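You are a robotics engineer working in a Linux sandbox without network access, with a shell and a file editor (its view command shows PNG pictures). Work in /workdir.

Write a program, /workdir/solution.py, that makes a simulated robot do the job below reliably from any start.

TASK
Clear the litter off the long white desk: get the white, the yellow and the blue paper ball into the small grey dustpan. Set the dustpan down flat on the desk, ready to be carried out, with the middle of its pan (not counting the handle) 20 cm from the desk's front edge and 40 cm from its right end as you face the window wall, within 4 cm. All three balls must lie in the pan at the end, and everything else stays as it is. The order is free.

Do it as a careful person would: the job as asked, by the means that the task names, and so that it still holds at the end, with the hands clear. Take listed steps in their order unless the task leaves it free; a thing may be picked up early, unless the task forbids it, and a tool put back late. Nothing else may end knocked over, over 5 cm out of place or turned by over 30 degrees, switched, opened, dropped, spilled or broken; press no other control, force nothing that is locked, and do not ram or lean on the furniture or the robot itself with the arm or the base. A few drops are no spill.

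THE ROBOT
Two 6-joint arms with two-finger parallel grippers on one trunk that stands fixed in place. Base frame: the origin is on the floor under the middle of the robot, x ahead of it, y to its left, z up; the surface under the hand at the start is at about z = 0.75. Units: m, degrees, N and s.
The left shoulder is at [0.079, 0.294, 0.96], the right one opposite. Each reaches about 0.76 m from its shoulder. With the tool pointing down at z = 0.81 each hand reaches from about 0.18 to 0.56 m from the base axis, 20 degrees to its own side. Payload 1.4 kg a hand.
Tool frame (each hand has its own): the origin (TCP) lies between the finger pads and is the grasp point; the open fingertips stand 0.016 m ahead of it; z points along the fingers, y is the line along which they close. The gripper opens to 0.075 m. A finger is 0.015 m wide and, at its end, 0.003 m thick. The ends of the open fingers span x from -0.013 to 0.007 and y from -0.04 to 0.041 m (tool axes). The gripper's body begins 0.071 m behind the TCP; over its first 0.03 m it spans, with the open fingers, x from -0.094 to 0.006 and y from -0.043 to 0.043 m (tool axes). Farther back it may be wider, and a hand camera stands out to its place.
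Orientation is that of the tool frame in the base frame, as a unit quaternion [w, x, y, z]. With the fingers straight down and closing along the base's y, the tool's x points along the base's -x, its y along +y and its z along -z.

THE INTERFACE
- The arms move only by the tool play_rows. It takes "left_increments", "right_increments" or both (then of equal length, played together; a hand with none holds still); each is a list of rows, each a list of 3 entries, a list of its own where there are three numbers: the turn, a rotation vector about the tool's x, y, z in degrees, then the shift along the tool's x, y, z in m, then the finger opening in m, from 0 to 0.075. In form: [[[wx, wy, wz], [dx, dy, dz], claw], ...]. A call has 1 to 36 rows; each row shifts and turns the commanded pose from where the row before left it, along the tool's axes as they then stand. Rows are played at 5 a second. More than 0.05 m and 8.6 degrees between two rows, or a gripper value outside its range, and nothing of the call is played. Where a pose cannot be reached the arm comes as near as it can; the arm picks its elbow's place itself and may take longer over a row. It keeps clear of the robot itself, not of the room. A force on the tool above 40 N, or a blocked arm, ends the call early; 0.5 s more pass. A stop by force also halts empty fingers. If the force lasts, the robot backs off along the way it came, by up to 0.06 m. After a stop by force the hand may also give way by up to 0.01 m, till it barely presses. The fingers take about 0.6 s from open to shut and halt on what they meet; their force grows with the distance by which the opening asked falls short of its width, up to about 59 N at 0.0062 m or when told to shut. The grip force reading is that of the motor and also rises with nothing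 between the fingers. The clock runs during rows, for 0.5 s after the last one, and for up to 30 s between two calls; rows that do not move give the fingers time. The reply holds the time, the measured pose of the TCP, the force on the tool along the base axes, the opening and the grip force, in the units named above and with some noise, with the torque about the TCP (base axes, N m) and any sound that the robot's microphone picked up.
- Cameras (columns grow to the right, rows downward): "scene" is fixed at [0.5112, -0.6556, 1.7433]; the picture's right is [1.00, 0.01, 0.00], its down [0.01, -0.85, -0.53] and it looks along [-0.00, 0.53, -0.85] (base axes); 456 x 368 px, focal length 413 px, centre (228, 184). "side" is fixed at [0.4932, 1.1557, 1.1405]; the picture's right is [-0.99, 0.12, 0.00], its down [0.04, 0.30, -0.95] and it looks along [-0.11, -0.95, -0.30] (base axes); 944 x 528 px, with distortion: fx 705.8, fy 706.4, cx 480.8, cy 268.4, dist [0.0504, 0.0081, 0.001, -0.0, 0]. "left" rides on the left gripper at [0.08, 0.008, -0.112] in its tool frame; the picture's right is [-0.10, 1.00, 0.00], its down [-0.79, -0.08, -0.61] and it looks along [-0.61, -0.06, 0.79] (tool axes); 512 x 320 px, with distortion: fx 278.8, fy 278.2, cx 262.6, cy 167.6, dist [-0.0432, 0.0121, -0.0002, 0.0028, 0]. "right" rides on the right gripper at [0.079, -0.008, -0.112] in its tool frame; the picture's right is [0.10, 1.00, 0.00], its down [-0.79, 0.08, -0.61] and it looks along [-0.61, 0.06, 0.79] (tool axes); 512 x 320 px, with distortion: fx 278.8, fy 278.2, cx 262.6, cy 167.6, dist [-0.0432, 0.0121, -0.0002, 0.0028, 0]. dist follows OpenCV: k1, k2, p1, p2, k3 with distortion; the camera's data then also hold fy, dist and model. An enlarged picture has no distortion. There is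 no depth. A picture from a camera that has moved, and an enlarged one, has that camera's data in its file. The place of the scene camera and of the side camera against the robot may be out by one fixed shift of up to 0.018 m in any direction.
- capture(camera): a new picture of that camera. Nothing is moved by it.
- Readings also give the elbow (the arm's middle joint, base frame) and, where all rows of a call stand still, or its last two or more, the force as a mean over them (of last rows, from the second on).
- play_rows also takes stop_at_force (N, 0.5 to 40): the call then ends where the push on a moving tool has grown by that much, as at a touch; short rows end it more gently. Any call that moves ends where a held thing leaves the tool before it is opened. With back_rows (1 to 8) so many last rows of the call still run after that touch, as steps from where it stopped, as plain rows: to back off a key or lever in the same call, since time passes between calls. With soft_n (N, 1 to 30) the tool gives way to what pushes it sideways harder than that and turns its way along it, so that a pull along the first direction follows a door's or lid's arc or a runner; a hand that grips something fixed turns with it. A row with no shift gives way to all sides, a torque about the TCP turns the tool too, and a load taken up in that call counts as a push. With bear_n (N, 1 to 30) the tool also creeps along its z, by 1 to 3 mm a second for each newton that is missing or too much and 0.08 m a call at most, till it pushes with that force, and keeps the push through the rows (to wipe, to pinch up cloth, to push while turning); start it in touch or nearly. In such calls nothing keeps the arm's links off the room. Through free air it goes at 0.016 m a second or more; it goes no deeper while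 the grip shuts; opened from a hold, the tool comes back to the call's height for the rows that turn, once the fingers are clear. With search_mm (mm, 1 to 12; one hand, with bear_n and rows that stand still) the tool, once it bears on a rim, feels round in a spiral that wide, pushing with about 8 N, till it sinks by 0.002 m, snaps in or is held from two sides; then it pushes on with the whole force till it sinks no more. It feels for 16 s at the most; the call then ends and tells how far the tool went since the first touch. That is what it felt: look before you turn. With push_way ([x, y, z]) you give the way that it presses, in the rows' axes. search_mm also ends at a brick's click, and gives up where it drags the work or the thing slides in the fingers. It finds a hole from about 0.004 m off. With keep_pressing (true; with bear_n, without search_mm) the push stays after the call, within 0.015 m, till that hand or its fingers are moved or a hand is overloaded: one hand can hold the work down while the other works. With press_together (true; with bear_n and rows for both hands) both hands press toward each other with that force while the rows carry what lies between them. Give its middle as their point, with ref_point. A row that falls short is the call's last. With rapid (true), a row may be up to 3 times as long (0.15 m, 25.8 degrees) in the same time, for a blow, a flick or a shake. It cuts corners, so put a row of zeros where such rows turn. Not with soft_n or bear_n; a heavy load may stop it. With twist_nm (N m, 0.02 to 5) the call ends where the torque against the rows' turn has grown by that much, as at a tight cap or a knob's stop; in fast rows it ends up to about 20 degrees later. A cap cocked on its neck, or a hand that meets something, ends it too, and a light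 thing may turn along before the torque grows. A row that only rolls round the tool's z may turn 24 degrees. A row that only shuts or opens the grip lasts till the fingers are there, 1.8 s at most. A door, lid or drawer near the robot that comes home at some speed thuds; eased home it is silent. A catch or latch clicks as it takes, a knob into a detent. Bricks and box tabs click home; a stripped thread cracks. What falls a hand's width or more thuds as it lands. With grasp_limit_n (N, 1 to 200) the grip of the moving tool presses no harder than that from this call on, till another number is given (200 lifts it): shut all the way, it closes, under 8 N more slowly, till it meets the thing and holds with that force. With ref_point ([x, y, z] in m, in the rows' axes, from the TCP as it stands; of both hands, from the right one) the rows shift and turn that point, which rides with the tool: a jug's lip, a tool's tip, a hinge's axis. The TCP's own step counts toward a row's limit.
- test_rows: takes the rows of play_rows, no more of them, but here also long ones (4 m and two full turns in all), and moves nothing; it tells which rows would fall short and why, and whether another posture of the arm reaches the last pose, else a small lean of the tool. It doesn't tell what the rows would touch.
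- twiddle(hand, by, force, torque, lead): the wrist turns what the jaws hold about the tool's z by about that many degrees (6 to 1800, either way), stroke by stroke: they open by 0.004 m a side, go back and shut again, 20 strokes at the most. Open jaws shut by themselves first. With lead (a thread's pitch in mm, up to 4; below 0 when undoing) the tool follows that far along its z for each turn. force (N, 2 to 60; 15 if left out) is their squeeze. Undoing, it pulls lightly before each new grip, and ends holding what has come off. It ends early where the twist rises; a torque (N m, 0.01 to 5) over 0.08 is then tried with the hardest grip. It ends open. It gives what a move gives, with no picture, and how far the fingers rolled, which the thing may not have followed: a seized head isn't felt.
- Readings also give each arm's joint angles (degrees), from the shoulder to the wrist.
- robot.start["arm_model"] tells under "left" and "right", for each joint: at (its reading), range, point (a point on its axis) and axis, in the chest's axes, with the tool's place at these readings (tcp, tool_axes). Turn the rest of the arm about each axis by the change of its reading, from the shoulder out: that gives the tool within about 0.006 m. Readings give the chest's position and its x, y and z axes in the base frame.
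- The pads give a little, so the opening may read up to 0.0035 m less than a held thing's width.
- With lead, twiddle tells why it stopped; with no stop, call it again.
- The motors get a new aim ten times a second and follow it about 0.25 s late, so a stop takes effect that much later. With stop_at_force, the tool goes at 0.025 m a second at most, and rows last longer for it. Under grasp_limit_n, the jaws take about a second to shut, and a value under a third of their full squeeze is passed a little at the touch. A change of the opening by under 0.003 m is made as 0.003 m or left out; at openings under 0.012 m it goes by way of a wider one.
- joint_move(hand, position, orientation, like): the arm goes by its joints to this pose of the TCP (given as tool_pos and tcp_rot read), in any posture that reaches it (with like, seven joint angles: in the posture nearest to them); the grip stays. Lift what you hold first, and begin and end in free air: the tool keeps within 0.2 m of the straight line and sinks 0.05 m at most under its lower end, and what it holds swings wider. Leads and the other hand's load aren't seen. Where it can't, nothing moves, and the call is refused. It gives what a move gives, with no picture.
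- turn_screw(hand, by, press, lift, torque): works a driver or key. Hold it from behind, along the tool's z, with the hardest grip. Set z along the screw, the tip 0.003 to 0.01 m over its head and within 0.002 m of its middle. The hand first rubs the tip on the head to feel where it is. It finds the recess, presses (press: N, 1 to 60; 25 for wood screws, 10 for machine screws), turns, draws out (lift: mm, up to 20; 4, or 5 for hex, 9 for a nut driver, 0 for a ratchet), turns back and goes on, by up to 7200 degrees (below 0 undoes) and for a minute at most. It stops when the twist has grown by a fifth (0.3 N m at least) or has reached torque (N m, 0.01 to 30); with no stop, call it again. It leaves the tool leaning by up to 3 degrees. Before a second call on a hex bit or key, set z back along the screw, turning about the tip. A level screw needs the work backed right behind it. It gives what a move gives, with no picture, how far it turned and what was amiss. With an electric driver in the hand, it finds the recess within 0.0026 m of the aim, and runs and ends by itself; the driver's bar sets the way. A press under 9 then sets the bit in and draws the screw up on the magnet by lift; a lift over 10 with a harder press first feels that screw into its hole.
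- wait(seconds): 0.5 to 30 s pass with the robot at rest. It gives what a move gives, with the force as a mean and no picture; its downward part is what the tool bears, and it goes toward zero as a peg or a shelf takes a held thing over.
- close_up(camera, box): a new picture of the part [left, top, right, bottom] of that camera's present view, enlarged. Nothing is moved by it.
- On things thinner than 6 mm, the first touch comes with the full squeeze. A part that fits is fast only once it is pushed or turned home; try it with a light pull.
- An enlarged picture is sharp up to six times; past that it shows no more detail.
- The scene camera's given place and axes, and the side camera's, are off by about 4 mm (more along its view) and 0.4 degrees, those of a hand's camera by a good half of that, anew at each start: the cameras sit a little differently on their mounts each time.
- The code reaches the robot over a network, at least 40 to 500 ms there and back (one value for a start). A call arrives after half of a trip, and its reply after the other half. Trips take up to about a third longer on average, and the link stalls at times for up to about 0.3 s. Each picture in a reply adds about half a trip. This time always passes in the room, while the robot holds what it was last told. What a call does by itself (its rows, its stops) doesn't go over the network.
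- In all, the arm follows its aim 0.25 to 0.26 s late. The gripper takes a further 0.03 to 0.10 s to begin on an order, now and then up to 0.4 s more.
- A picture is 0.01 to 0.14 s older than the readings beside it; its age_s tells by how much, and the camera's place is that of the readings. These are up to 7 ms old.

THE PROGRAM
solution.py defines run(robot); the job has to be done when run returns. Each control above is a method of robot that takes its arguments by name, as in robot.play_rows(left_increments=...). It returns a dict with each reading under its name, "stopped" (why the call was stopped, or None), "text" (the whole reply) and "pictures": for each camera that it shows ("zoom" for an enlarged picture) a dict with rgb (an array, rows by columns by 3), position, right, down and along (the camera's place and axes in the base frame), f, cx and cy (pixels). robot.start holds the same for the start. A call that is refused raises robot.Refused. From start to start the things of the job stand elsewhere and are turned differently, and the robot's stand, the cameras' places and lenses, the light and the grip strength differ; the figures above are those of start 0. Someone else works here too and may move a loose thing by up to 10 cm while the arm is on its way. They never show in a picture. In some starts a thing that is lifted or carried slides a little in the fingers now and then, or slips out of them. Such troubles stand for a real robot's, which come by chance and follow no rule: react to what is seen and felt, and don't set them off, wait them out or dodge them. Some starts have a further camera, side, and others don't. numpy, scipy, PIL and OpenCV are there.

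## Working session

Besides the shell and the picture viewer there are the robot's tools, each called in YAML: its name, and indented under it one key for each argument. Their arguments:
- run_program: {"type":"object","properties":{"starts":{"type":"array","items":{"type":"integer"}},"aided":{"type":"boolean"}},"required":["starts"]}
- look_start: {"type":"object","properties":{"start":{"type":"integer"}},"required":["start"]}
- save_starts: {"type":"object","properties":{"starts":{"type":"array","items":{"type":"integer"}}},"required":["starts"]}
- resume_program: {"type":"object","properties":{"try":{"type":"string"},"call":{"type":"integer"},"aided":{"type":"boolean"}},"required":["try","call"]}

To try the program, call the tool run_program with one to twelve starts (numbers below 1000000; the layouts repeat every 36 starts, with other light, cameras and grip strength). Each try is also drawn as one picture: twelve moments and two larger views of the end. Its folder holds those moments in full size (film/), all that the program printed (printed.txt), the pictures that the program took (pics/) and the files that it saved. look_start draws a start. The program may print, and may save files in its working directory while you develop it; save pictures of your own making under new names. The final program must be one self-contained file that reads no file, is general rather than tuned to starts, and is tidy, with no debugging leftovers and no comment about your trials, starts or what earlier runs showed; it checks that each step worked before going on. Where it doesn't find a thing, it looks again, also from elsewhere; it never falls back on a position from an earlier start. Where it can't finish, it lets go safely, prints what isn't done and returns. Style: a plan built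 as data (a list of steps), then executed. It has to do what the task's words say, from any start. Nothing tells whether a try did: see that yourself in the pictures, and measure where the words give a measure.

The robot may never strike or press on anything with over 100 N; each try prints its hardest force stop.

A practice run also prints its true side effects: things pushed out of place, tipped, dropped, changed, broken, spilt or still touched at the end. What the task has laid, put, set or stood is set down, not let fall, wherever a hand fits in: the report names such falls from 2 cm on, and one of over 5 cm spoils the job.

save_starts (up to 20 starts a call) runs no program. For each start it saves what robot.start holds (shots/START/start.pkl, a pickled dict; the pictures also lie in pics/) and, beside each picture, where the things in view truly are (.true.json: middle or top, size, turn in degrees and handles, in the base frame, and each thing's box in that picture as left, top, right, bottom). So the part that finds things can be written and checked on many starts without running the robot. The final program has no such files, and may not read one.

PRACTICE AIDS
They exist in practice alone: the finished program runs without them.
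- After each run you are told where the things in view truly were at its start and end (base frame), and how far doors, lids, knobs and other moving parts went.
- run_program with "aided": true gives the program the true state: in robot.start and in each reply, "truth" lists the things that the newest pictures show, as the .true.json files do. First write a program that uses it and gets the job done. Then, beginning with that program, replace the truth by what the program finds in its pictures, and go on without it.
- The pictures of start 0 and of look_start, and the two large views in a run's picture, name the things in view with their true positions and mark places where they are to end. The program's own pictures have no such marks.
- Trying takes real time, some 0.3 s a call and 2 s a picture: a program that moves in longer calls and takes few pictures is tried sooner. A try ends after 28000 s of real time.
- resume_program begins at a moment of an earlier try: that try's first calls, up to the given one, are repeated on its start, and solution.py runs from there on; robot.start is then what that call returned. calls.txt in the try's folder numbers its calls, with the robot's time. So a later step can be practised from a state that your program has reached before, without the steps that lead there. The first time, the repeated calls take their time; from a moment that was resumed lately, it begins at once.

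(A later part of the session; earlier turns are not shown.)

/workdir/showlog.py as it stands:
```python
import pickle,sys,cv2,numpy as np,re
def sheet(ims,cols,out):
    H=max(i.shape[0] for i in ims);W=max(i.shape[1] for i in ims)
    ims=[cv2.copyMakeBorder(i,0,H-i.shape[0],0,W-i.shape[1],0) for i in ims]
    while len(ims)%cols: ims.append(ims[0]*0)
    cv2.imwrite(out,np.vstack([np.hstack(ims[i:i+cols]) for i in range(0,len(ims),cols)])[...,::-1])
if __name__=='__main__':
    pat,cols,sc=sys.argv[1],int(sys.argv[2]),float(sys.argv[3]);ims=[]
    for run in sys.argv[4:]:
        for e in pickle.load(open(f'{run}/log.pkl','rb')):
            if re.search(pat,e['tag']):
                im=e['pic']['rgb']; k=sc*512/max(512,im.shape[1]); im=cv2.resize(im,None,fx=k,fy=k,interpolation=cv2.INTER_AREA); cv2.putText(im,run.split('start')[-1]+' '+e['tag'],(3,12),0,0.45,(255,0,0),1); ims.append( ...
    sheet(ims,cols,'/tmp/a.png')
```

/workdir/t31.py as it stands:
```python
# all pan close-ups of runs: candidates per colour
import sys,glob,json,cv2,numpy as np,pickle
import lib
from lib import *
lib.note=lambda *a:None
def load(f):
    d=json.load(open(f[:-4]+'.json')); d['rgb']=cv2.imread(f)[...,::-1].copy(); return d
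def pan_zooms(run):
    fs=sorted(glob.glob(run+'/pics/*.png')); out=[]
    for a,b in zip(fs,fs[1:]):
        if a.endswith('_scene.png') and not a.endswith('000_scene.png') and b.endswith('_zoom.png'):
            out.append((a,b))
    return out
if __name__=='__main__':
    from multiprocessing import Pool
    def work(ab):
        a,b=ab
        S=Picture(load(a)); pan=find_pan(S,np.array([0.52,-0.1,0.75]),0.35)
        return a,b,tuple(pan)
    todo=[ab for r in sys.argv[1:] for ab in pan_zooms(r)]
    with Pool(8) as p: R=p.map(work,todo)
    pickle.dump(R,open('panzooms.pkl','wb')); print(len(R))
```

View /tmp/a.png

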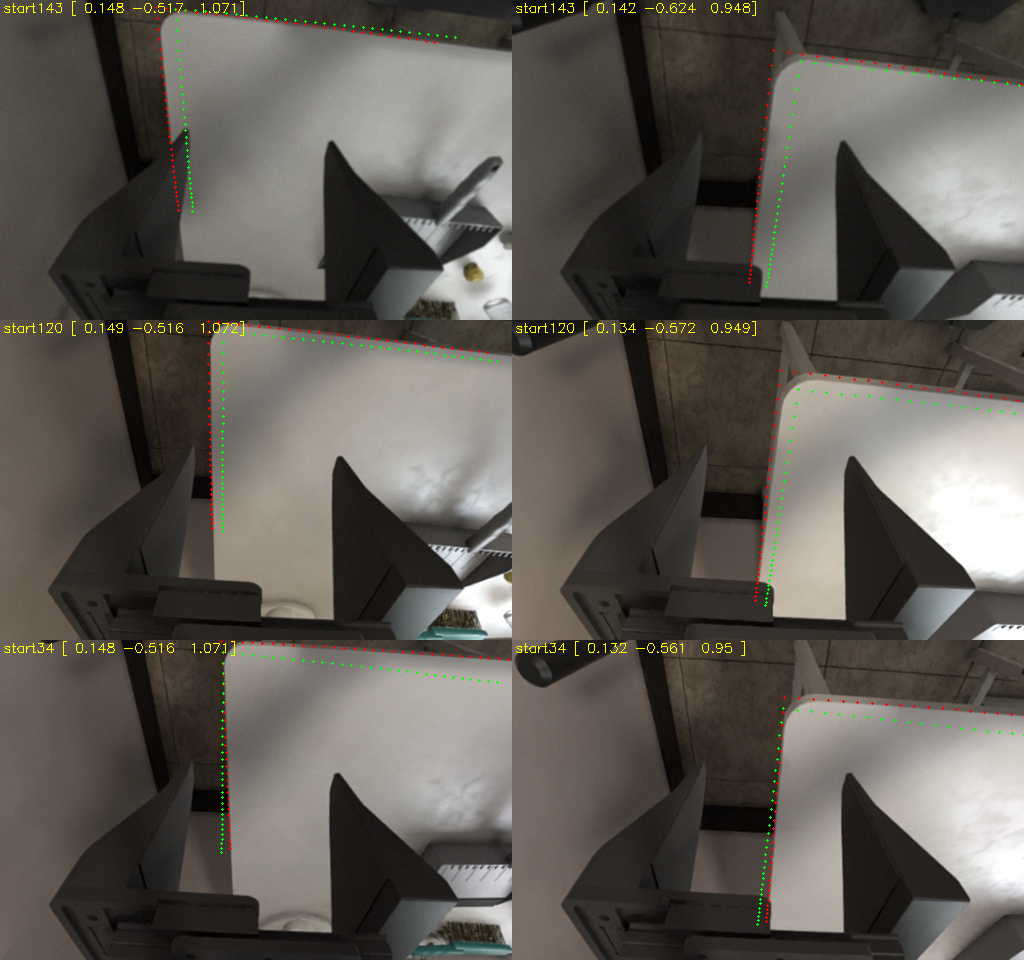

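```bash
cd /workdir; ls; wc -l src.py; cat build.py; sed -n 1,420p src.py
```

```text
build.py
dev.py
diag1.py
exp1.py
exp2.py
exp3.py
exp_tail.py
grid.py
keeps.py
kin.py
lib.py
mont.py
notes.txt
panzooms.pkl
pics
pics.py
rows.pkl
runs
shots
showlog.py
solution.py
src.py
src_v1.py
src_v2.py
start0
t1.py
t10.py
t11.py
t12.py
t13.py
t14.py
t15.py
t16.py
t17.py
t18.py
t19.py
t2.py
t20.py
t21.py
t22.py
t23.py
t24.py
t25.py
t26.py
t27.py
t28.py
t29.py
t3.py
t30.py
t31.py
t32.py
t33.py
t34.py
t35.py
t36.py
t37.py
t38.py
t4.py
t5.py
t6.py
t7.py
t8.py
t9.py
tab.py
vis.py
vis_ball.py
vis_desk.py
vis_pan.py
793 src.py
import sys
s=open('src.py').read()
if len(sys.argv)>1 and sys.argv[1]=='final':
    s=''.join(l for l in s.splitlines(True) if '#DBG' not in l)
else:
    s+='''

def mm(v):
    return np.round(np.asarray(v) * 1000).astype(int)


def note(*a):
    with open("notes.txt", "a") as f:
        print(*a, file=f)


def keep(tag, **k):
    import pickle
    if "zoom" in k:
        r = k.pop("zoom")
        k["pic"] = list(r["pictures"].values())[0]
        k["truth"] = {t["name"]: t for t in r.get("truth", [])}
        t = k["truth"].get(k.get("colour", "") + " paper ball")
        if t:
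            note("   TRUE", tag, mm(t["centre"]), "read", mm(k["pos"]))
    with open("keep.pkl", "ab") as f:
        pickle.dump(dict(k, tag=tag), f)


_print = print


def print(*a, **k):
    _print(*a, **k)
    if "file" not in k:
        note("PRINT", *a)
'''
open('solution.py','w').write(s)
"""Sets a dustpan at its place on the desk and puts three paper balls into it.

The right hand carries the pan by its handle and leaves it with its mouth toward the litter. Each ball is then
picked up by the nearer hand and set down inside. The scene camera finds things and checks the results; the hand
cameras guide the last centimetres and stand in where the scene camera sees nothing.
"""
from collections import Counter, namedtuple
from functools import partial

import cv2
import numpy as np
from scipy.optimize import least_squares
from scipy.spatial.transform import Rotation as Rot

UP = np.array([0.0, 0.0, 1.0])
DESK_Z = 0.75
FROM_FRONT, FROM_END = 0.20, 0.40
COLOURS = ("white", "yellow", "blue")
BALL_R = 0.018
BALL_Z = DESK_Z + 0.016
# Where a ball is to lie in the tool's frame. A tilted hand takes it nearer the fingertips, to keep them off the desk.
IN_UPRIGHT_HAND = np.array([-0.001, 0.0, 0.0015])
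IN_TILTED_HAND = np.array([-0.004, 0.0, 0.012])
# How much farther along the camera's ray to reach, by the number of grips that came up empty.
REACH_ON = (0.0, 0.006, -0.004, 0.010)
SKEW_LEVER = 0.3
OPEN = 0.075

# The pan's frame: origin on the desk under its floor, x toward the lip. Wire models hold the left half.
PAN_WIRES = [((-0.083, 0.000, 0.047), (-0.083, 0.119, 0.047)), ((-0.083, 0.119, 0.047), (-0.032, 0.120, 0.047)),
             ((-0.032, 0.120, 0.047), (0.122, 0.122, 0.008)), ((0.134, 0.000, 0.000), (0.134, 0.119, 0.000)),
             ((0.092, 0.000, 0.008), (0.092, 0.115, 0.008)), ((-0.090, 0.010, 0.047), (-0.200, 0.011, 0.047))]
PAN_MIDDLE = np.array([0.010, 0.0, 0.0])
PAN_GRIP = np.array([-0.130, 0.0, 0.0])
PAN_GATE = np.array([0.190, 0.0, 0.0])
PAN_SPOTS = np.array([[0.014, -0.046, 0.0], [-0.004, 0.012, 0.0], [0.020, 0.062, 0.0]])
PAN_YAW = 90.0
GRIP_HEIGHT = 0.041
# The handle and the back wall beside it, about PAN_GRIP.
HANDLE_WIRES = [((0.047, 0.012, 0.047), (0.047, 0.050, 0.047)), ((0.049, 0.012, 0.000), (0.049, 0.050, 0.000)),
                ((0.040, 0.010, 0.047), (-0.065, 0.011, 0.047))]

Fit = namedtuple("Fit", "score place yaw")
Corner = namedtuple("Corner", "place slopes lengths")
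Sighting = namedtuple("Sighting", "score place ray")
View = namedtuple("View", "pos rot eye ray spread")
Step = namedtuple("Step", "aim done act tries")


class Setback(Exception):
    """An action did not go as meant; the hand is to let go and the desk to be surveyed anew."""


def ramp(x, lo, hi):
    """0 at lo, 1 at hi, linear in between."""
    return np.clip((x - lo) / (hi - lo), 0.0, 1.0)


def turn(degrees):
    return Rot.from_euler("z", degrees, degrees=True).as_matrix()


def wrap(degrees):
    return (degrees + 180) % 360 - 180


def apart(a, b):
    """The level distance between two points."""
    return float(np.hypot(a[0] - b[0], a[1] - b[1]))


def at_height(point, z):
    return np.array([point[0], point[1], z])


# ---------------------------------------------------------------------------------------------------- seeing

def blur(image, sigma):
    return cv2.GaussianBlur(image, (0, 0), sigma)


class Picture:
    """A picture with its camera's geometry. Colours are kept as ratios to the desk's own."""

    def __init__(self, data, shift=0.0, hidden=()):
        self.position = np.array(data["position"], float) + shift
        self.axes = np.array([data["right"], data["down"], data["along"]], float)
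        self.focal = np.array([data["f"], data.get("fy", data["f"])], float)
        self.centre = np.array([data["cx"], data["cy"]], float) - 0.5
        self.dist = np.array(data.get("dist", np.zeros(5)), float)
        rgb = np.asarray(data["rgb"], np.float32) + 4
        self.size = np.array(rgb.shape[1::-1])
        self.clear = np.ones(rgb.shape[:2], np.float32)
        for hull in hidden:
            cv2.fillConvexPoly(self.clear, cv2.convexHull(self.pixels(hull).astype(np.int32)), 0.0)
        pale = rgb[(rgb.min(2) > 0.65 * rgb.max(2)) & (self.clear > 0)][::7]
        desk = np.median(pale[pale[:, 1] >= np.median(pale[:, 1])], axis=0) if len(pale) else np.float32(255)
        self.ratio = rgb / desk

    def pixels(self, points):
        c = (np.asarray(points, float) - self.position) @ self.axes.T
        x, y = np.moveaxis(c[..., :2] / np.maximum(c[..., 2:], 1e-3), -1, 0)
        k1, k2, p1, p2, k3 = self.dist
        r2 = np.minimum(x * x + y * y, 2.0)
        gain = 1 + r2 * (k1 + r2 * (k2 + r2 * k3))
        bent = np.stack([x * gain + 2 * p1 * x * y + p2 * (r2 + 2 * x * x),
                         y * gain + 2 * p2 * x * y + p1 * (r2 + 2 * y * y)], -1)
        return bent * self.focal + self.centre

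    def ray(self, pixel):
        flat = cv2.undistortPoints(((pixel - self.centre) / self.focal).reshape(1, 1, 2), np.eye(3), self.dist)
        ray = np.append(flat, 1.0) @ self.axes
        return ray / np.linalg.norm(ray)

    def on_plane(self, ray, z):
        return self.position + ray * (z - self.position[2]) / min(ray[2], -0.02)

    def lightness(self, points):
        """The median lightness at some points, as a ratio to the desk's."""
        u, v = np.clip(self.pixels(points), 0, self.size - 1).astype(int).T
        return float(np.median(self.ratio[v, u, 1]))

    def box(self, point, reach):
        """The part (left, top, right, bottom) that shows a point's surroundings, or None."""
        middle = self.pixels(point)
        half = reach * self.focal[0] / max((point - self.position) @ self.axes[2], 0.05)
        low, high = np.maximum(middle - half, 0).astype(int), np.minimum(middle + half, self.size).astype(int)
        return low.tolist() + high.tolist() if (high - low).min() > 24 else None

    def top_view(self, xs, ys, z):
        """The picture laid onto a level plane (rows: x, columns: y), as log colours and edges.

        An edge is a complex number x + iy of size 0 to 1 that points to the lighter side.
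        """
        where = self.pixels(np.stack(np.broadcast_arrays(xs[:, None], ys[None, :], z), -1)).astype(np.float32)
        colour = np.log(blur(self.ratio, 0.9))
        light = np.ascontiguousarray(colour[..., 1])
        steep = np.hypot(cv2.Sobel(light, -1, 1, 0), cv2.Sobel(light, -1, 0, 1)) / 8
        grain = np.median(steep[self.clear > 0])
        strength = (ramp(steep, grain, 2 * grain + 0.035) * self.clear).astype(np.float32)
        strength[[0, 1, -2, -1]] = strength[:, [0, 1, -2, -1]] = 0
        colour = cv2.remap(colour, where, None, cv2.INTER_LINEAR, borderMode=cv2.BORDER_REPLICATE)
        rise_x, rise_y = np.gradient(colour[..., 1])
        rise = rise_x + 1j * rise_y
        return colour, cv2.remap(strength, where, None, cv2.INTER_LINEAR) * rise / (np.abs(rise) + 1e-6)


def match_wires(picture, wires, near, reach, yaws, cell):
    """Slides and turns a wire model over the desk and gives its best fit to the picture's edges."""
    points, headings = [], []
    for a, b in np.concatenate([np.array(wires) * [1, mirror, 1] for mirror in (1, -1)]):
        count = max(2, round(np.linalg.norm(b - a) / (4.5 * cell)))
        points += [a + (b - a) * (i + 0.5) / count for i in range(count)]
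        headings += [np.arctan2(b[1] - a[1], b[0] - a[0])] * count
    points, headings, storey = np.array(points), np.array(headings), 0.0078
    levels = np.round(points[:, 2] / storey).astype(int)
    n, rim = int(reach / cell), int(np.linalg.norm(points, axis=1).max() / cell) + 2
    steps = np.arange(-n - rim, n + rim + 1) * cell
    fields = {}
    for level in set(levels):
        edges = picture.top_view(near[0] + steps, near[1] + steps, DESK_Z + level * storey)[1]
        lines = -edges ** 2 / (np.abs(edges) + 1e-6)
        fields[level] = [blur(part.astype(np.float32), 0.8) for part in (lines.real, lines.imag)]
    fits = []
    for yaw in yaws:
        score = np.zeros((2 * n + 1, 2 * n + 1), np.float32)
        cells = np.round(points @ turn(yaw).T / cell).astype(int) + rim
        for (i, j, _), level, angle in zip(cells, levels, 2 * (headings + np.radians(yaw))):
            for field, weight in zip(fields[level], (np.cos(angle), np.sin(angle))):
                score += np.float32(weight) * field[i:i + 2 * n + 1, j:j + 2 * n + 1]
        i, j = np.unravel_index(score.argmax(), score.shape)
        place = at_height(near, DESK_Z) + cell * np.array([i - n, j - n, 0])
        fits.append(Fit(float(score[i, j]) / len(points), place, yaw))
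    return max(fits, key=lambda fit: fit.score)


def find_pan(picture, near, reach):
    rough = match_wires(picture, PAN_WIRES, near, reach, range(-180, 180, 4), 0.0035)
    return match_wires(picture, PAN_WIRES, rough.place, 0.015, rough.yaw + np.arange(-4, 4.1, 0.5), 0.0015)


def edge_runs(votes):
    """For each cell, the best sum of votes along a nearly level line from there to the right, and its slope."""
    best, slopes = np.full(votes.shape, -np.inf, np.float32), np.zeros(votes.shape)
    for slope in np.linspace(-0.16, 0.16, 64):
        shear = np.array([[1, 0, 0], [slope, 1, -slope * votes.shape[1] / 2]])
        level = cv2.warpAffine(votes, shear, votes.shape[::-1], flags=cv2.INTER_LINEAR | cv2.WARP_INVERSE_MAP)
        runs = cv2.warpAffine(np.cumsum(level[:, ::-1], 1)[:, ::-1].copy(), shear, votes.shape[::-1])
        slopes[runs > best] = slope
        best = np.maximum(best, runs)
    return best, slopes


def find_corner(picture, x_range, y_range, cell):
    """The desk's front right corner, with the slopes and the seen lengths of its front edge and its end."""
    xs, ys = np.arange(*x_range, cell), np.arange(*y_range, cell)
    colour, edges = picture.top_view(xs, ys, DESK_Z)
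    white = ramp(colour[..., 1], -1.1, -0.6) * ramp(np.abs(colour[..., 0] - colour[..., 2]), 0.3, 0.2)
    bare = blur((white * (1 - np.abs(edges))).astype(np.float32), 1.5)
    inset = round(0.018 / cell)
    runs = []
    for rise, desk in ((edges.real, bare), (edges.imag.T, bare.T)):
        votes = blur((np.maximum(rise, 0) ** 2 * np.roll(desk, -inset, 0)).astype(np.float32), 0.8)
        runs.append(edge_runs(cell * (votes - 0.12 * np.roll(desk, inset, 0) - 0.03)))
    (front, front_slopes), (end, end_slopes) = runs
    i, j = np.unravel_index((front + end.T).argmax(), front.shape)
    return Corner(np.array([xs[i], ys[j], DESK_Z]), (front_slopes[i, j], end_slopes[j, i]), (front[i, j], end[j, i]))


def disc(radius, inner=-1.0):
    """A filter that takes the mean over a disc or ring."""
    n = int(np.ceil(radius)) + 1
    r = np.hypot(*np.mgrid[-n:n + 1, -n:n + 1])
    kernel = (ramp(r, radius + 0.5, radius - 0.5) * ramp(r, inner - 0.5, inner + 0.5)).astype(np.float32)
    return lambda image: cv2.filter2D(image.astype(np.float32), -1, kernel / kernel.sum(),
                                      borderType=cv2.BORDER_CONSTANT)


def paper_map(ratio, colour, ground):
    """How much each pixel looks like crumpled paper of a colour, lighter than a ground (0 to 1); its creases' run."""
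    log = np.log(blur(np.maximum(ratio, 0.01), 0.7))
    light, red, blue = log[..., 1], blur(log[..., 0] - log[..., 1], 0.8), blur(log[..., 2] - log[..., 1], 0.8)
    fine = light - blur(light, 2.5)
    slope = (cv2.Sobel(fine, -1, 1, 0) + 1j * cv2.Sobel(fine, -1, 0, 1)) / 8
    floor = np.clip(2 * np.percentile(np.abs(slope), 25), 0.014, 0.022)
    creases = ramp(np.abs(slope), floor, floor + 0.012).astype(np.float32)
    run = creases * np.exp(2j * np.angle(slope))
    creases = cv2.morphologyEx(creases, cv2.MORPH_CLOSE, cv2.getStructuringElement(cv2.MORPH_ELLIPSE, (5, 5)))
    if colour == "yellow":
        hue = ramp(blue, -0.28, -0.45) * ramp(red, -0.04, 0.04) * ramp(red, 0.32, 0.22)
    elif colour == "blue":
        hue = ramp(blue - red, 0.07, 0.16) * ramp(blue - red, 0.62, 0.45) * ramp(blue, -0.02, 0.03)
    else:
        hue = ramp(blue - red, 0.13, 0.06) * ramp(blue - red, -0.24, -0.14) * ramp(np.abs(red + blue), 0.2, 0.1)
        hue = cv2.erode((hue * ramp(light, -1.25, -0.85)).astype(np.float32), np.ones((3, 3)))
    return hue * ramp(light - np.log(ground), -0.15, 0.12) * creases, run


def find_balls(picture, colour, near, reach, ground=0.22):
    """Ball-sized round patches of crumpled paper within reach of a point, the best first."""
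    box = picture.box(near, reach + 4 * BALL_R)
    if box is None:
        return []
    radius = BALL_R * picture.focal[0] / np.linalg.norm(near - picture.position)
    scale = min(14.0 / radius, 1.8)
    ratio, clear = (cv2.resize(image[box[1]:box[3], box[0]:box[2]], None, fx=scale, fy=scale,
                               interpolation=cv2.INTER_AREA if scale < 1 else cv2.INTER_CUBIC)
                    for image in (picture.ratio, picture.clear))
    paper, run = paper_map(ratio, colour, ground)
    paper = paper * np.clip(clear, 0, 1)
    rows, cols = np.mgrid[:paper.shape[0], :paper.shape[1]]
    found = []
    for size in radius * scale * 1.17 ** np.arange(-2, 4):
        core, whole, ring = disc(0.9 * size), disc(1.15 * size), disc(1.7 * size, 1.2 * size)
        one_way = np.hypot(core(run.real), core(run.imag)) / (core(np.abs(run)) + 1e-3)
        score = (core(paper) - ring(paper)) * ramp(one_way, 0.6, 0.3)
        moments = np.dstack([whole(paper * k) for k in (cols, rows, 1)])
        for v, u in zip(*np.nonzero((score > 0.3) & (score == cv2.dilate(score, np.ones((9, 9)))))):
            ray = picture.ray((moments[v, u, :2] / moments[v, u, 2] + 0.5) / scale - 0.5 + box[:2])
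            if np.linalg.norm(np.cross(near - picture.position, ray)) < reach:
                place = picture.on_plane(ray, near[2])
                distance = np.linalg.norm((near if reach < 0.1 else place) - picture.position)
                across = size / scale * distance / picture.focal[0] / BALL_R
                fitting = ramp(across, 0.65, 0.85) * ramp(across, 1.9, 1.5)
                found.append(Sighting(float(score[v, u] * fitting), place, ray))
    return sorted(found, key=lambda sighting: -sighting.score)


def triangulate(views, guess):
    """Where a ball lies by the arm's readings, and how the hand is turned against them about a point in the forearm.

    Each view holds the hand's position and axes as read, the camera's place and ray in those axes, and how far
    that ray may be off. Also gives how far the last ray passes from the ball.
    """
    def residuals(x):
        read, skew = x[:3], x[3:]
        back, bend = Rot.from_rotvec(-skew).as_matrix(), np.cross(skew, [0, 0, SKEW_LEVER])
        ball = read + views[-1].rot @ bend
        priors = [(read - at_height(guess, BALL_Z)) / [0.03, 0.03, 0.008], [(ball[2] - BALL_Z) / 0.005], skew / 0.055]
        misses = [np.cross(back @ (view.rot.T @ (ball - view.pos) - bend) - view.eye, view.ray) / view.spread
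                  for view in views]
        return np.concatenate(priors + misses)

    fit = least_squares(residuals, np.append(guess, np.zeros(3)), x_scale=0.01)
    return fit.x[:3], Rot.from_rotvec(fit.x[3:]).as_matrix(), np.linalg.norm(fit.fun[-3:]) * views[-1].spread


# ---------------------------------------------------------------------------------------------------- moving

def attitude(azimuth, tilt, yaw=None):
    """Tool axes with the fingers leaning outward along an azimuth, and rolled so that the hand faces a yaw."""
    roll = 0.0 if yaw is None else yaw - azimuth
    return Rot.from_euler("ZYZ", [azimuth, -tilt, roll], degrees=True).as_matrix() @ np.diag([-1.0, 1.0, -1.0])


def tilt_of(rot):
    return np.degrees(np.arccos(np.clip(-rot[2, 2], -1, 1)))


class Arm:
    """One arm. Its rows are relative, so it keeps account of the commanded pose (aim, aim_rot).

    lean is by how many degrees the hand was last seen to be tilted farther than it reads; offset is where it reads
    a thing to be against where the scene camera sees it.
    """

    def __init__(self, robot, side):
        self.robot, self.side, self.outward = robot, side, 1 if side == "left" else -1
        model, chest = robot.start["arm_model"][side], np.array(robot.start["chest position"])
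        joints = [i for i, (low, high) in enumerate(model["range"]) if high > low]
        self.rest, self.limits = (np.radians(np.array(model[key])[joints]) for key in ("at", "range"))
        self.pivots, self.axes = np.array(model["point"])[joints] + chest, np.array(model["axis"])[joints]
        self.rest_pos = np.array(model["tcp"]) + chest
        self.rest_rot = Rot.from_matrix(np.array(model["tool_axes"]).T).as_matrix()
        self.base = self.pivots[0]
        self.read(robot.start)
        self.aim, self.aim_rot, self.opening, self.parked = self.pos, self.rot, OPEN, False
        self.lean, self.offset = 0.0, np.zeros(3)
        self.eye = self.rot.T @ (robot.start["pictures"][side]["position"] - self.pos)

    def read(self, reply):
        self.pos = np.array(reply[f"{self.side}_tool_pos"])
        self.rot = Rot.from_quat(np.roll(reply[f"{self.side}_tcp_rot"], -1)).as_matrix()
        self.width, self.joints = reply[f"{self.side}_grip_width"], reply[f"{self.side}_joint angles"]

    def azimuth(self, point):
        return np.degrees(np.arctan2(point[1] - self.base[1], point[0] - self.base[0]))

    def swung(self, pos, rot, by):
        """A pose carried that far toward the other arm by the shoulder's swing alone."""
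        swing = turn(-self.outward * np.degrees(by / apart(pos, self.base)))
        return self.base + swing @ (pos - self.base), swing @ rot

    def elbow_bend(self, pos, rot):
        """The elbow's angle in degrees at a pose, 0 where the pose is out of reach."""
        angles = self.rest.copy()
        for _ in range(60):
            spin, shift, pivots, axes = np.eye(3), np.zeros(3), [], []
            for axis, pivot, angle in zip(self.axes, self.pivots, angles - self.rest):
                pivots.append(spin @ pivot + shift)
                axes.append(spin @ axis)
                joint = Rot.from_rotvec(axis * angle).as_matrix()
                spin, shift = spin @ joint, shift + spin @ (pivot - joint @ pivot)
            tool = spin @ self.rest_pos + shift
            error = np.append(pos - tool, 0.3 * Rot.from_matrix(rot @ (spin @ self.rest_rot).T).as_rotvec())
            if np.linalg.norm(error) < 5e-4:
                return np.degrees(angles[2])
            jacobian = np.vstack([np.cross(axes, tool - np.array(pivots)).T, 0.3 * np.array(axes).T])
            change = jacobian.T @ np.linalg.solve(jacobian @ jacobian.T + 1e-4 * np.eye(6), error)
            angles = np.clip(angles + change * min(1, 0.3 / np.abs(change).max()), *(self.limits + [0.03, -0.03]).T)
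        return 0.0

    def least_tilt(self, points, bend, yaw=None):
        """The least tilt at which the hand gets to all the points with the elbow bent that far."""
        for tilt in range(0, 58, 2):
            if all(self.elbow_bend(p, attitude(self.azimuth(points[0]), tilt, yaw)) > bend for p in points):
                return tilt
        return 58

    def ball_attitude(self, point):
        """Tool axes for a ball: tilted till the elbow is well bent, but with the hand's camera clear of the desk."""
        wanted = max(self.least_tilt([point], 48) + 4 + max(-self.lean, 0), 14)
        return attitude(self.azimuth(point), max(min(wanted, 50 - self.lean), self.least_tilt([point], 30)))

    def play(self, rows, **options):
        self.parked = False
        for first in range(0, len(rows), 36):
            reply = self.robot.play_rows(**{f"{self.side}_increments": rows[first:first + 36]}, **options)
            self.read(reply)
            if reply["stopped"]:
                self.aim, self.aim_rot = self.pos, self.rot
                raise Setback(reply["stopped"])
            if any("out of reach" in key for key in reply):
                note("   reach", [v for k, v in reply.items() if "out of reach" in k])  #DBG
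                self.aim, self.aim_rot = self.pos, self.rot

    def still_rows(self, count):
        return [[[0, 0, 0], [0, 0, 0], self.opening]] * count

    def move(self, *poses, step=0.04):
        """Goes straight from pose to pose, by a step a row."""
        rows = []
        for pos, rot in poses:
            way, swing = pos - self.aim, Rot.from_matrix(self.aim_rot.T @ rot).as_rotvec(degrees=True)
            count = int(np.ceil(max(np.linalg.norm(way) / step, np.linalg.norm(swing) / min(8, 200 * step), 1)))
            for i in range(count):
                axes = self.aim_rot @ Rot.from_rotvec(swing * i / count, degrees=True).as_matrix()
                rows.append([(swing / count).tolist(), (axes.T @ way / count).tolist(), self.opening])
            self.aim, self.aim_rot = pos, rot
        self.play(rows + self.still_rows(1))

    def settle(self, pos, rot, within, step=0.012, tries=4):
        """Brings the readings to a pose, making up for the joints' lag by a bounded lead."""
        for _ in range(tries):
            lead = self.aim - self.pos
            self.move((pos + lead * min(1, 0.03 / (np.linalg.norm(lead) + 1e-6)), rot), step=step)
            if np.linalg.norm(self.pos - pos) < within:
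                break
        note("   settle", mm(self.pos - pos), mm(self.aim - pos), np.round(self.joints)[[1, 3, 4]])  #DBG

    def fingers(self, opening, **options):
        self.opening = min(opening, OPEN)
        self.play(self.still_rows(2), **options)

    def touch_down(self):
        """Lowers what the hand holds till the desk or the pan bears it."""
        for _ in range(3):
            before = self.pos
            self.play(self.still_rows(10), bear_n=2, push_way=(self.aim_rot.T @ -UP).tolist())
            self.aim = self.aim + self.pos - before
            note("   down", mm(self.pos - before), mm(self.pos[2] - DESK_Z))  #DBG
            if before[2] - self.pos[2] < 0.026:
                break

    def let_go(self, by):
        """Opens the fingers and lifts them straight off."""
        self.fingers(self.width + by)
        self.move((at_height(self.aim, self.pos[2] + 0.06), self.aim_rot), step=0.015)

    def park(self):
```

```bash
cd /workdir; sed -n 420,793p src.py
```

```text
    def park(self):
        """Folds the arm to its side, out of the scene camera's way, and puts its account right."""
        if self.parked:
            return
        azimuth = 52 * self.outward
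        pos, rot = at_height(self.base + turn(azimuth) @ [0.28, 0, 0], DESK_Z + 0.22), attitude(azimuth, 15)
        self.move((at_height(self.aim, max(self.aim[2], DESK_Z + 0.12)) - 0.03 * self.aim_rot[:, 2], self.aim_rot))
        self.opening = OPEN
        self.move((pos, rot), step=0.048)
        self.read(self.robot.joint_move(hand=self.side, position=pos.tolist(), like=list(self.joints),
                                        orientation=np.roll(Rot.from_matrix(rot).as_quat(), 1).tolist()))
        self.aim, self.aim_rot, self.parked = pos, rot, True

    def recover(self):
        """Sets down whatever the hand still holds and parks."""
        for _ in range(3):
            try:
                if self.opening == 0:
                    self.read(self.robot.wait(seconds=1))
                    if self.width > 0.01:
                        self.touch_down()
                    self.let_go(0.025)
                return self.park()
            except (Setback, self.robot.Refused) as trouble:
                print(f"The {self.side} arm is held up: {trouble}")

    def look(self):
        """A picture of the hand's camera, taken at rest, with the gripper masked."""
        for _ in range(5):
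            data = self.robot.capture(camera=self.side)["pictures"][self.side]
            if np.linalg.norm(self.pos + self.rot @ self.eye - data["position"]) < 0.0015:
                break
            note("   moving", mm(self.pos + self.rot @ self.eye - data["position"]))  #DBG
            self.read(self.robot.wait(seconds=0.5))
        finger = np.array([[0.010, -0.002, 0.020], [0.010, 0.008, 0.020], [-0.020, -0.003, 0.016],
                           [-0.050, -0.004, -0.070], [0.008, -0.004, -0.070], [0.011, 0.026, -0.065],
                           [-0.030, 0.026, -0.070]]) + [0, self.width / 2, 0]
        body = np.array([[x, y, -0.07] for x in (-0.03, 0.015) for y in (-0.062, 0.0, 0.062)])
        return Picture(data, hidden=[self.pos + part @ self.rot.T for part in (finger, finger * [1, -1, 1], body)])

    def look_outs(self):
        """Pictures of the desk before this arm from above, each with a point in its middle."""
        for x, y, tilt in ((0.27, 0.13, 8), (0.31, 0.19, 28), (0.31, 0.05, 28)):
            pos = at_height(self.base + [x, -self.outward * y, 0], DESK_Z + 0.21)
            self.move((pos, attitude(0, tilt)), step=0.048)
            picture = self.look()
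            yield picture, picture.on_plane(picture.ray(picture.size * [0.5, 0.33]), BALL_Z)


# ---------------------------------------------------------------------------------------------------- the job

class Job:
    """What is known of the desk, the checks on it and the actions. All places are as the arms read them."""

    def __init__(self, robot):
        self.robot = robot
        self.left, self.right = self.arms = Arm(robot, "left"), Arm(robot, "right")
        self.scene_shift = np.zeros(3)
        self.scene = self.pan = self.corner = self.corner_by_hand = None
        self.pan_in_scene = False
        self.close_ups, self.inside = {}, {}
        self.false_leads = {colour: [] for colour in COLOURS}
        self.empty_grips = Counter()
        self.slack = 0.012

    def scene_picture(self):
        return Picture(self.robot.capture(camera="scene")["pictures"]["scene"], self.scene_shift)

    def close_up(self, point, reach):
        """The scene camera's enlarged picture of a place, taken once a survey; None if it is out of view."""
        box = self.scene.box(point, reach)
        if box is not None and tuple(box) not in self.close_ups:
            data = self.robot.close_up(camera="scene", box=box)["pictures"]["zoom"]
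            self.close_ups[tuple(box)] = Picture(data, self.scene_shift)
        return box and self.close_ups[tuple(box)]

    def pan_point(self, local):
        return self.pan.place + turn(self.pan.yaw) @ local

    def in_pan_frame(self, point):
        return (point - self.pan.place) @ turn(self.pan.yaw)

    def on_pan_floor(self, point, margin=0.0):
        x, y, _ = self.in_pan_frame(point)
        return -0.085 < x < 0.062 - margin and abs(y) < 0.115

    def nearer_arm(self, point):
        return min(self.arms, key=lambda arm: apart(point, arm.base))

    def park(self):
        for arm in self.arms:
            arm.recover()

    def survey(self):
        """With both arms out of the way: finds the desk's corner, the pan and the balls in it."""
        self.pan, self.close_ups, self.inside = None, {}, {}
        self.park()
        self.scene = self.scene_picture()
        if self.corner is None or not self.corner_in_scene():
            self.corner = find_corner(self.scene, (0.05, 0.85), (-0.9, 0.5), 0.003)
            note("corner", mm(self.corner.place), np.round(self.corner.slopes, 3), np.round(self.corner.lengths, 2))  #DBG
        if not self.corner_in_scene() and self.corner_by_hand is None:
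            self.corner_by_hand = self.look_at_corner()
        middle = np.array([0.52, -0.1, DESK_Z])
        fits = [find_pan(self.scene, middle, 0.35)]
        self.pan_in_scene = fits[0].score > 0.5
        note("pan %.2f" % fits[0].score, mm(fits[0].place), fits[0].yaw)  #DBG
        if not self.pan_in_scene:
            fits += [find_pan(picture, middle, 0.35) for picture, _ in self.right.look_outs()]
            self.park()
        pan = max(fits, key=lambda fit: fit.score)
        if pan.score > 0.28:
            self.pan = pan
            self.inside = self.balls_in(self.close_up(pan.place, 0.22))

    def corner_in_scene(self):
        return min(self.corner.lengths) > 0.22

    def look_at_corner(self):
        """The desk's corner as the right hand sees it, first from high up and then from close above; or None."""
        arm = self.right
        for start in ([0.17, -0.21, 0], [0.21, -0.28, 0], [0.15, -0.17, 0]):
            pos = at_height(arm.base + start, DESK_Z + 0.21)
            for _ in range(2):
                arm.move((pos, attitude(0, 0)))
                corner = find_corner(arm.look(), (0.05, 0.65), (-0.85, -0.25), 0.002)
                note("hand corner", mm(corner.place), np.round(corner.slopes, 3), np.round(corner.lengths, 2))  #DBG
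                if corner.lengths[1] < 0.08 or not 0.18 < apart(corner.place, arm.base) < 0.48:
                    break
                if pos[2] < DESK_Z + 0.1 and apart(corner.place, pos) < 0.06:
                    self.park()
                    return corner
                pos = corner.place + [0.02, 0.0, 0.085]
        self.park()
        return None

    def goal(self):
        """Where the pan's middle is to be, or None if the desk's edges are not known."""
        (x, y, z), (front, end), lengths = self.corner
        if not self.corner_in_scene():
            if self.corner_by_hand is None:
                return None
            by_hand = self.corner_by_hand
            if lengths[0] > 0.22:
                x, y, end = x + front * (by_hand.place[1] - y), by_hand.place[1], -front
            else:
                (x, y, z), (front, end), _ = by_hand
        dx, dy = np.linalg.solve([[1, -front], [-end, 1]], [FROM_FRONT, FROM_END])
        return np.array([x + dx, y + dy, z])

    def balls_in(self, picture):
        """The places of the balls that a picture shows on the pan's floor, by colour."""
        if not picture:
            return {}
        inside = {}
        ground = picture.lightness([self.pan_point([x, y, 0.004]) for x in np.linspace(-0.03, 0.07, 8)
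                                    for y in np.linspace(-0.09, 0.09, 12)])
        for colour in COLOURS:
            for seen in find_balls(picture, colour, at_height(self.pan.place, BALL_Z + 0.004), 0.15, ground):
                if seen.score > 0.45 and self.on_pan_floor(seen.place):
                    note("  in pan", colour, "%.2f" % seen.score, mm(self.in_pan_frame(seen.place)))  #DBG
                    inside[colour] = seen.place
                    break
        return inside

    def desk_views(self, with_hands):
        """Pictures of the desk within reach, from ever other places, each with a point in its middle."""
        for y in (0.16, -0.2):
            middle = np.array([0.53, y, BALL_Z])
            picture = self.close_up(middle, 0.3)
            if picture:
                yield picture, middle
        for arm in self.arms if with_hands else ():
            yield from arm.look_outs()
            arm.park()

    def locate_ball(self, colour, with_hands=True):
        """Where a ball lies outside the pan (or None), and whether it was the scene camera that saw it."""
        best_score, best = 0.58, (None, False)
        for picture, middle in self.desk_views(with_hands) if self.pan else ():
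            for seen in find_balls(picture, colour, middle, 0.45):
                x, y, _ = self.in_pan_frame(seen.place)
                if seen.place[0] < 0.2 or self.on_pan_floor(seen.place, 0.012) or (-0.24 < x < 0 and abs(y) < 0.04):
                    continue
                score = seen.score * ramp(apart(seen.place, self.nearer_arm(seen.place).base), 0.82, 0.68)
                score *= 0.7 + 0.3 * ramp(-seen.ray[2], 0.45, 0.65)
                score *= 0.85 ** sum(apart(seen.place, lead) < 0.04 for lead in self.false_leads[colour])
                if score > best_score:
                    best_score, best = score, (seen.place, picture in self.close_ups.values())
            note(" seek", colour, "%.2f" % best_score, None if best[0] is None else mm(best[0]), best[1])  #DBG
            if best_score > 0.76:
                break
        return best

    def nearest_first(self):
        """The colours in an order in which the hand need not reach over a ball."""
        def distance(colour):
            place, _ = self.locate_ball(colour, with_hands=False)
            return np.inf if place is None else apart(place, self.nearer_arm(place).base)

        return sorted(COLOURS, key=distance)

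    def pan_in_place(self):
        goal = self.goal() if self.pan else None
        if goal is None:
            return False
        note("pan off", mm(self.pan_point(PAN_MIDDLE) - goal))  #DBG
        if apart(self.pan_point(PAN_MIDDLE), goal) > self.slack or abs(wrap(self.pan.yaw - PAN_YAW)) > 20:
            return False
        self.slack = max(self.slack, 0.018)
        return True

    def ball_in_pan(self, colour):
        return colour in self.inside

    def grip_handle(self):
        """Finds the handle with the right hand's camera and takes it; gives the yaw at which the hand sees it."""
        arm, expected = self.right, self.pan_point(PAN_GRIP)
        handle, lift = self.pan._replace(place=expected), GRIP_HEIGHT * UP
        tilt = arm.least_tilt([expected + lift, expected + lift + 0.1 * UP], 45, self.pan.yaw)
        for height, reach in ((0.11, 0.11), (0.05, 0.035)):
            rot = attitude(arm.azimuth(expected), tilt, handle.yaw)
            arm.move((handle.place + lift + height * (0.6 * UP - 0.4 * rot[:, 2]) + 0.015 * rot[:, 0], rot))
            handle = match_wires(arm.look(), HANDLE_WIRES, handle.place, reach, handle.yaw + np.arange(-16, 17), 0.001)
            note(" handle %.2f" % handle.score, mm(handle.place - expected), handle.yaw - self.pan.yaw, "tilt", tilt)  #DBG
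            if handle.score < 0.35 or apart(handle.place, expected) > (0.055 if self.pan_in_scene else 0.11):
                raise Setback("the dustpan's handle is not where it was")
        if self.pan_in_scene:
            self.scene_shift = self.scene_shift + handle.place - expected
            self.corner = self.corner._replace(place=self.corner.place + handle.place - expected)
        rot = attitude(arm.azimuth(expected), tilt, handle.yaw)
        arm.settle(handle.place + lift - 0.04 * rot[:, 2], rot, within=0.006)
        arm.settle(handle.place + lift, rot, within=0.004)
        arm.fingers(0, grasp_limit_n=200)
        note(" handle width", mm(arm.width), mm(arm.pos - handle.place))  #DBG
        if not 0.016 < arm.width < 0.036:
            raise Setback("the fingers missed the dustpan's handle")
        return handle, tilt

    def move_pan(self):
        """Carries the pan just over the desk, turning it late on the way and bringing the hand upright."""
        if self.pan is None or self.goal() is None:
            raise Setback("the dustpan or the desk's corner is not in sight")
        arm, lever = self.right, PAN_GRIP - PAN_MIDDLE
        handle, tilt = self.grip_handle()
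        middle = at_height(handle.place - turn(self.pan.yaw) @ lever, arm.pos[2])
        way, swing = at_height(self.goal() - middle, 0), wrap(PAN_YAW - self.pan.yaw)
        poses = []
        for part in np.linspace(0, 1, 9):
            pos = middle + part * way + turn(self.pan.yaw + swing * part ** 2) @ lever + 0.014 * UP
            poses.append((pos, attitude(arm.azimuth(pos), tilt * (1 - part), handle.yaw + swing * part ** 2)))
        arm.move(*poses, step=0.015)
        pos, rot = poses[-1]
        arm.settle(pos - 0.007 * UP, rot, within=0.004)
        arm.touch_down()
        arm.let_go(OPEN)
        self.slack = min(self.slack + 0.002, 0.022)

    def grip_ball(self, arm, colour, guess):
        """Closes in on a ball along the fingers and takes it; gives its place by that arm's readings.

        The ball's distance comes from two views between which only the shoulder swings, and always the same way,
        so that the play in the joints drops out.
        """
        views = []

        def sight(expected, reach, spread):
            picture = arm.look()
            found = find_balls(picture, colour, expected, reach)
            if not found or found[0].score < 0.5:
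                note("  lost", found and found[0].score)  #DBG
                self.false_leads[colour].append(guess)
                raise Setback(f"the {colour} ball is not where it was")
            eye = (picture.position - arm.pos) @ arm.rot
            views.append(View(arm.pos, arm.rot, eye, found[0].ray @ arm.rot, spread))
            ball, skew, miss = triangulate(views, guess)
            note("  view %.2f" % found[0].score, mm(ball), "lean %.1f miss %.1f tilt %.0f" % (tilt_of(arm.rot @ skew) - tilt_of(arm.rot), miss * 1000, tilt_of(arm.rot)), "lag", mm(arm.pos - arm.aim), "in hand", mm((ball - arm.pos) @ arm.rot @ skew))  #DBG
            keep("view", colour=colour, n=len(views), guess=guess, view=tuple(views[-1]), joints=arm.joints, ball=ball, skew=skew)  #DBG
            if miss > 0.008:
                raise Setback(f"the {colour} ball has moved")
            if len(views) > 2:
                arm.lean = tilt_of(arm.rot @ skew) - tilt_of(arm.rot)
            return ball

        rot, arm.opening = arm.ball_attitude(guess), 0.061
        over = [(at_height(guess - 0.19 * rot[:, 2], DESK_Z + 0.19), rot)] if arm.parked else []
        arm.move(*over, (guess + rot @ [0.015, 0, -0.17], rot))
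        ball = sight(guess, 0.065, 0.002)
        pos = ball + rot @ [-0.005, 0, -0.095]
        arm.move(arm.swung(pos, rot, 0.085), arm.swung(pos, rot, 0.07), step=0.025)
        sight(ball, 0.04, 0.0008)
        arm.move(arm.swung(pos, rot, 0.035), (pos, rot), step=0.025)
        ball = sight(ball, 0.03, 0.0008)
        rot = arm.ball_attitude(ball)
        arm.move((ball - 0.09 * rot[:, 2], rot), (ball - 0.048 * rot[:, 2] + 0.006 * UP, rot), step=0.012)
        ball = sight(ball, 0.02, 0.001)
        in_hand = IN_UPRIGHT_HAND + (IN_TILTED_HAND - IN_UPRIGHT_HAND) * ramp(tilt_of(rot), 14, 50)
        farther = REACH_ON[self.empty_grips[colour] % len(REACH_ON)] * views[-1].ray
        arm.settle(ball + rot @ (farther - in_hand), rot, within=0.003, tries=1)
        sight(ball, 0.02, 0.001)  #DBG
        keep("grasp", colour=colour, pos=arm.pos, rot=arm.rot, width=arm.width, zoom=self.robot.capture(camera=arm.side))  #DBG
        arm.fingers(0, grasp_limit_n=15)
        note(" ball width", mm(arm.width))  #DBG
        if not 0.014 < arm.width < 0.048:
            self.empty_grips[colour] += 1
            raise Setback(f"the fingers missed the {colour} ball")
        return ball

    def free_spot(self):
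        """The first spot on the pan's floor with no ball near it, else the freest."""
        def room(spot):
            return min([0.045] + [apart(self.pan_point(spot), ball) for ball in self.inside.values()])

        return max(PAN_SPOTS, key=room)

    def collect(self, colour):
        """Picks a ball up, carries it low through the pan's mouth and sets it down."""
        guess, by_scene = self.locate_ball(colour)
        if guess is None:
            raise Setback(f"the {colour} ball or the dustpan is not in sight")
        arm, spot = self.nearer_arm(guess), self.free_spot()
        (self.right if arm is self.left else self.left).park()
        ball = self.grip_ball(arm, colour, guess)
        if by_scene and apart(ball, guess) < 0.026:
            arm.offset = ball - guess
        offset = at_height(arm.offset, ball[2] - BALL_Z)
        height = 0.045 if self.in_pan_frame(guess)[0] > 0.05 else 0.08
        lifted = arm.pos + height * UP - 0.03 * at_height(arm.rot[:, 2], 0)
        gate = at_height(self.pan_point(PAN_GATE + [0, spot[1] / 2, 0]) + offset, lifted[2])
        arm.move((lifted, arm.aim_rot), step=0.015)
        arm.move((gate, arm.ball_attitude(gate)), step=0.025)
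        pan = find_pan(self.scene_picture(), self.pan.place, 0.14)
        note(" pan at gate %.2f" % pan.score, mm(pan.place - self.pan.place), mm(arm.pos - gate), "offset", mm(offset))  #DBG
        if pan.score > 0.55:
            self.pan = pan
        above = at_height(self.pan_point(spot), BALL_Z + 0.034) + offset
        arm.settle(above, arm.ball_attitude(above), within=0.007, step=0.025)
        if arm.width < 0.01:
            raise Setback(f"the {colour} ball has slipped out")
        arm.touch_down()
        keep("release", colour=colour, pos=arm.pos, rot=arm.rot, joints=arm.joints, spot=self.pan_point(spot), zoom=self.robot.capture(camera=arm.side))  #DBG
        arm.let_go(0.016)


def attempt(job, action):
    try:
        action()
    except (Setback, job.robot.Refused) as trouble:
        print(f"Setback: {trouble}")


def execute(job, plan):
    """Takes up the first step that is not done, and surveys the desk after each action, till none is left."""
    tried = Counter()
    while True:
        step = next((step for step in plan if tried[step.aim] < step.tries and not step.done()), None)
        if step is None:
            return
        tried[step.aim] += 1
        note("==", step.aim)  #DBG
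        attempt(job, step.act)
        attempt(job, job.survey)


def run(robot):
    job = Job(robot)
    attempt(job, job.survey)
    plan = [Step("set the dustpan at its place", job.pan_in_place, job.move_pan, 8)]
    plan += [Step(f"put the {colour} ball into the dustpan", partial(job.ball_in_pan, colour),
                  partial(job.collect, colour), 6) for colour in job.nearest_first()]
    execute(job, plan)
    job.park()
    undone = [step.aim for step in plan if not step.done()]
    print("Not done: " + "; ".join(undone) if undone else "Done.")
```

```bash
cd /workdir; ls runs | tail -50; ls runs/022_start143; cat runs/022_start143/printed.txt; cat t38.py | head -60
```

```text
017_start28
017_start30
017_start32
017_start34
018_start37
018_start41
018_start42
018_start64
018_start68
018_start70
019_start108
019_start109
019_start110
019_start111
019_start112
019_start113
019_start114
019_start115
019_start116
019_start117
019_start118
019_start119
020_start120
020_start121
020_start122
020_start123
020_start124
020_start125
020_start126
020_start127
020_start128
020_start129
020_start130
020_start131
021_start116
021_start122
021_start125
021_start129
022_start132
022_start133
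022_start134
022_start135
022_start136
022_start137
022_start138
022_start139
022_start140
022_start141
022_start142
022_start143
calls.txt
film
film.png
keep.pkl
notes.txt
pics
printed.txt
solution.py
Done.
from t31 import *
from showlog import sheet
import re
ims=[]
for run,ty in (('022_start143',-0.6),('020_start120',-0.55),('017_start34',-0.55)):
    C=[l for l in open(f'runs/{run}/notes.txt') if 'hand corner' in l]
    fs=sorted(glob.glob(f'runs/{run}/pics/*_right.png'))[1:3]
    for f,l in zip(fs,C):
        d=load(f);P=Picture(d);im=d['rgb'].copy()
        a=re.findall(r'\[(.*?)\]',l); c=np.array(a[0].split(),float)/1000; fr,en=map(float,a[1].split())
        t=np.linspace(0,0.3,30)[:,None]
        for cc,f1,e1,col in ((c,fr,en,(255,0,0)),(np.array([0.2,ty,0.75]),0,0,(0,255,0))):
            for pts in (cc+t*[f1,1,0],cc+t*[1,e1,0]):
                for u,v in P.pixels(pts): cv2.circle(im,(int(u),int(v)),1,col,-1)
        cv2.putText(im,run[4:]+' '+str(np.round(P.position,3)),(3,12),0,0.45,(255,255,0),1);ims.append(im)
sheet(ims,2,'/tmp/a.png')
```

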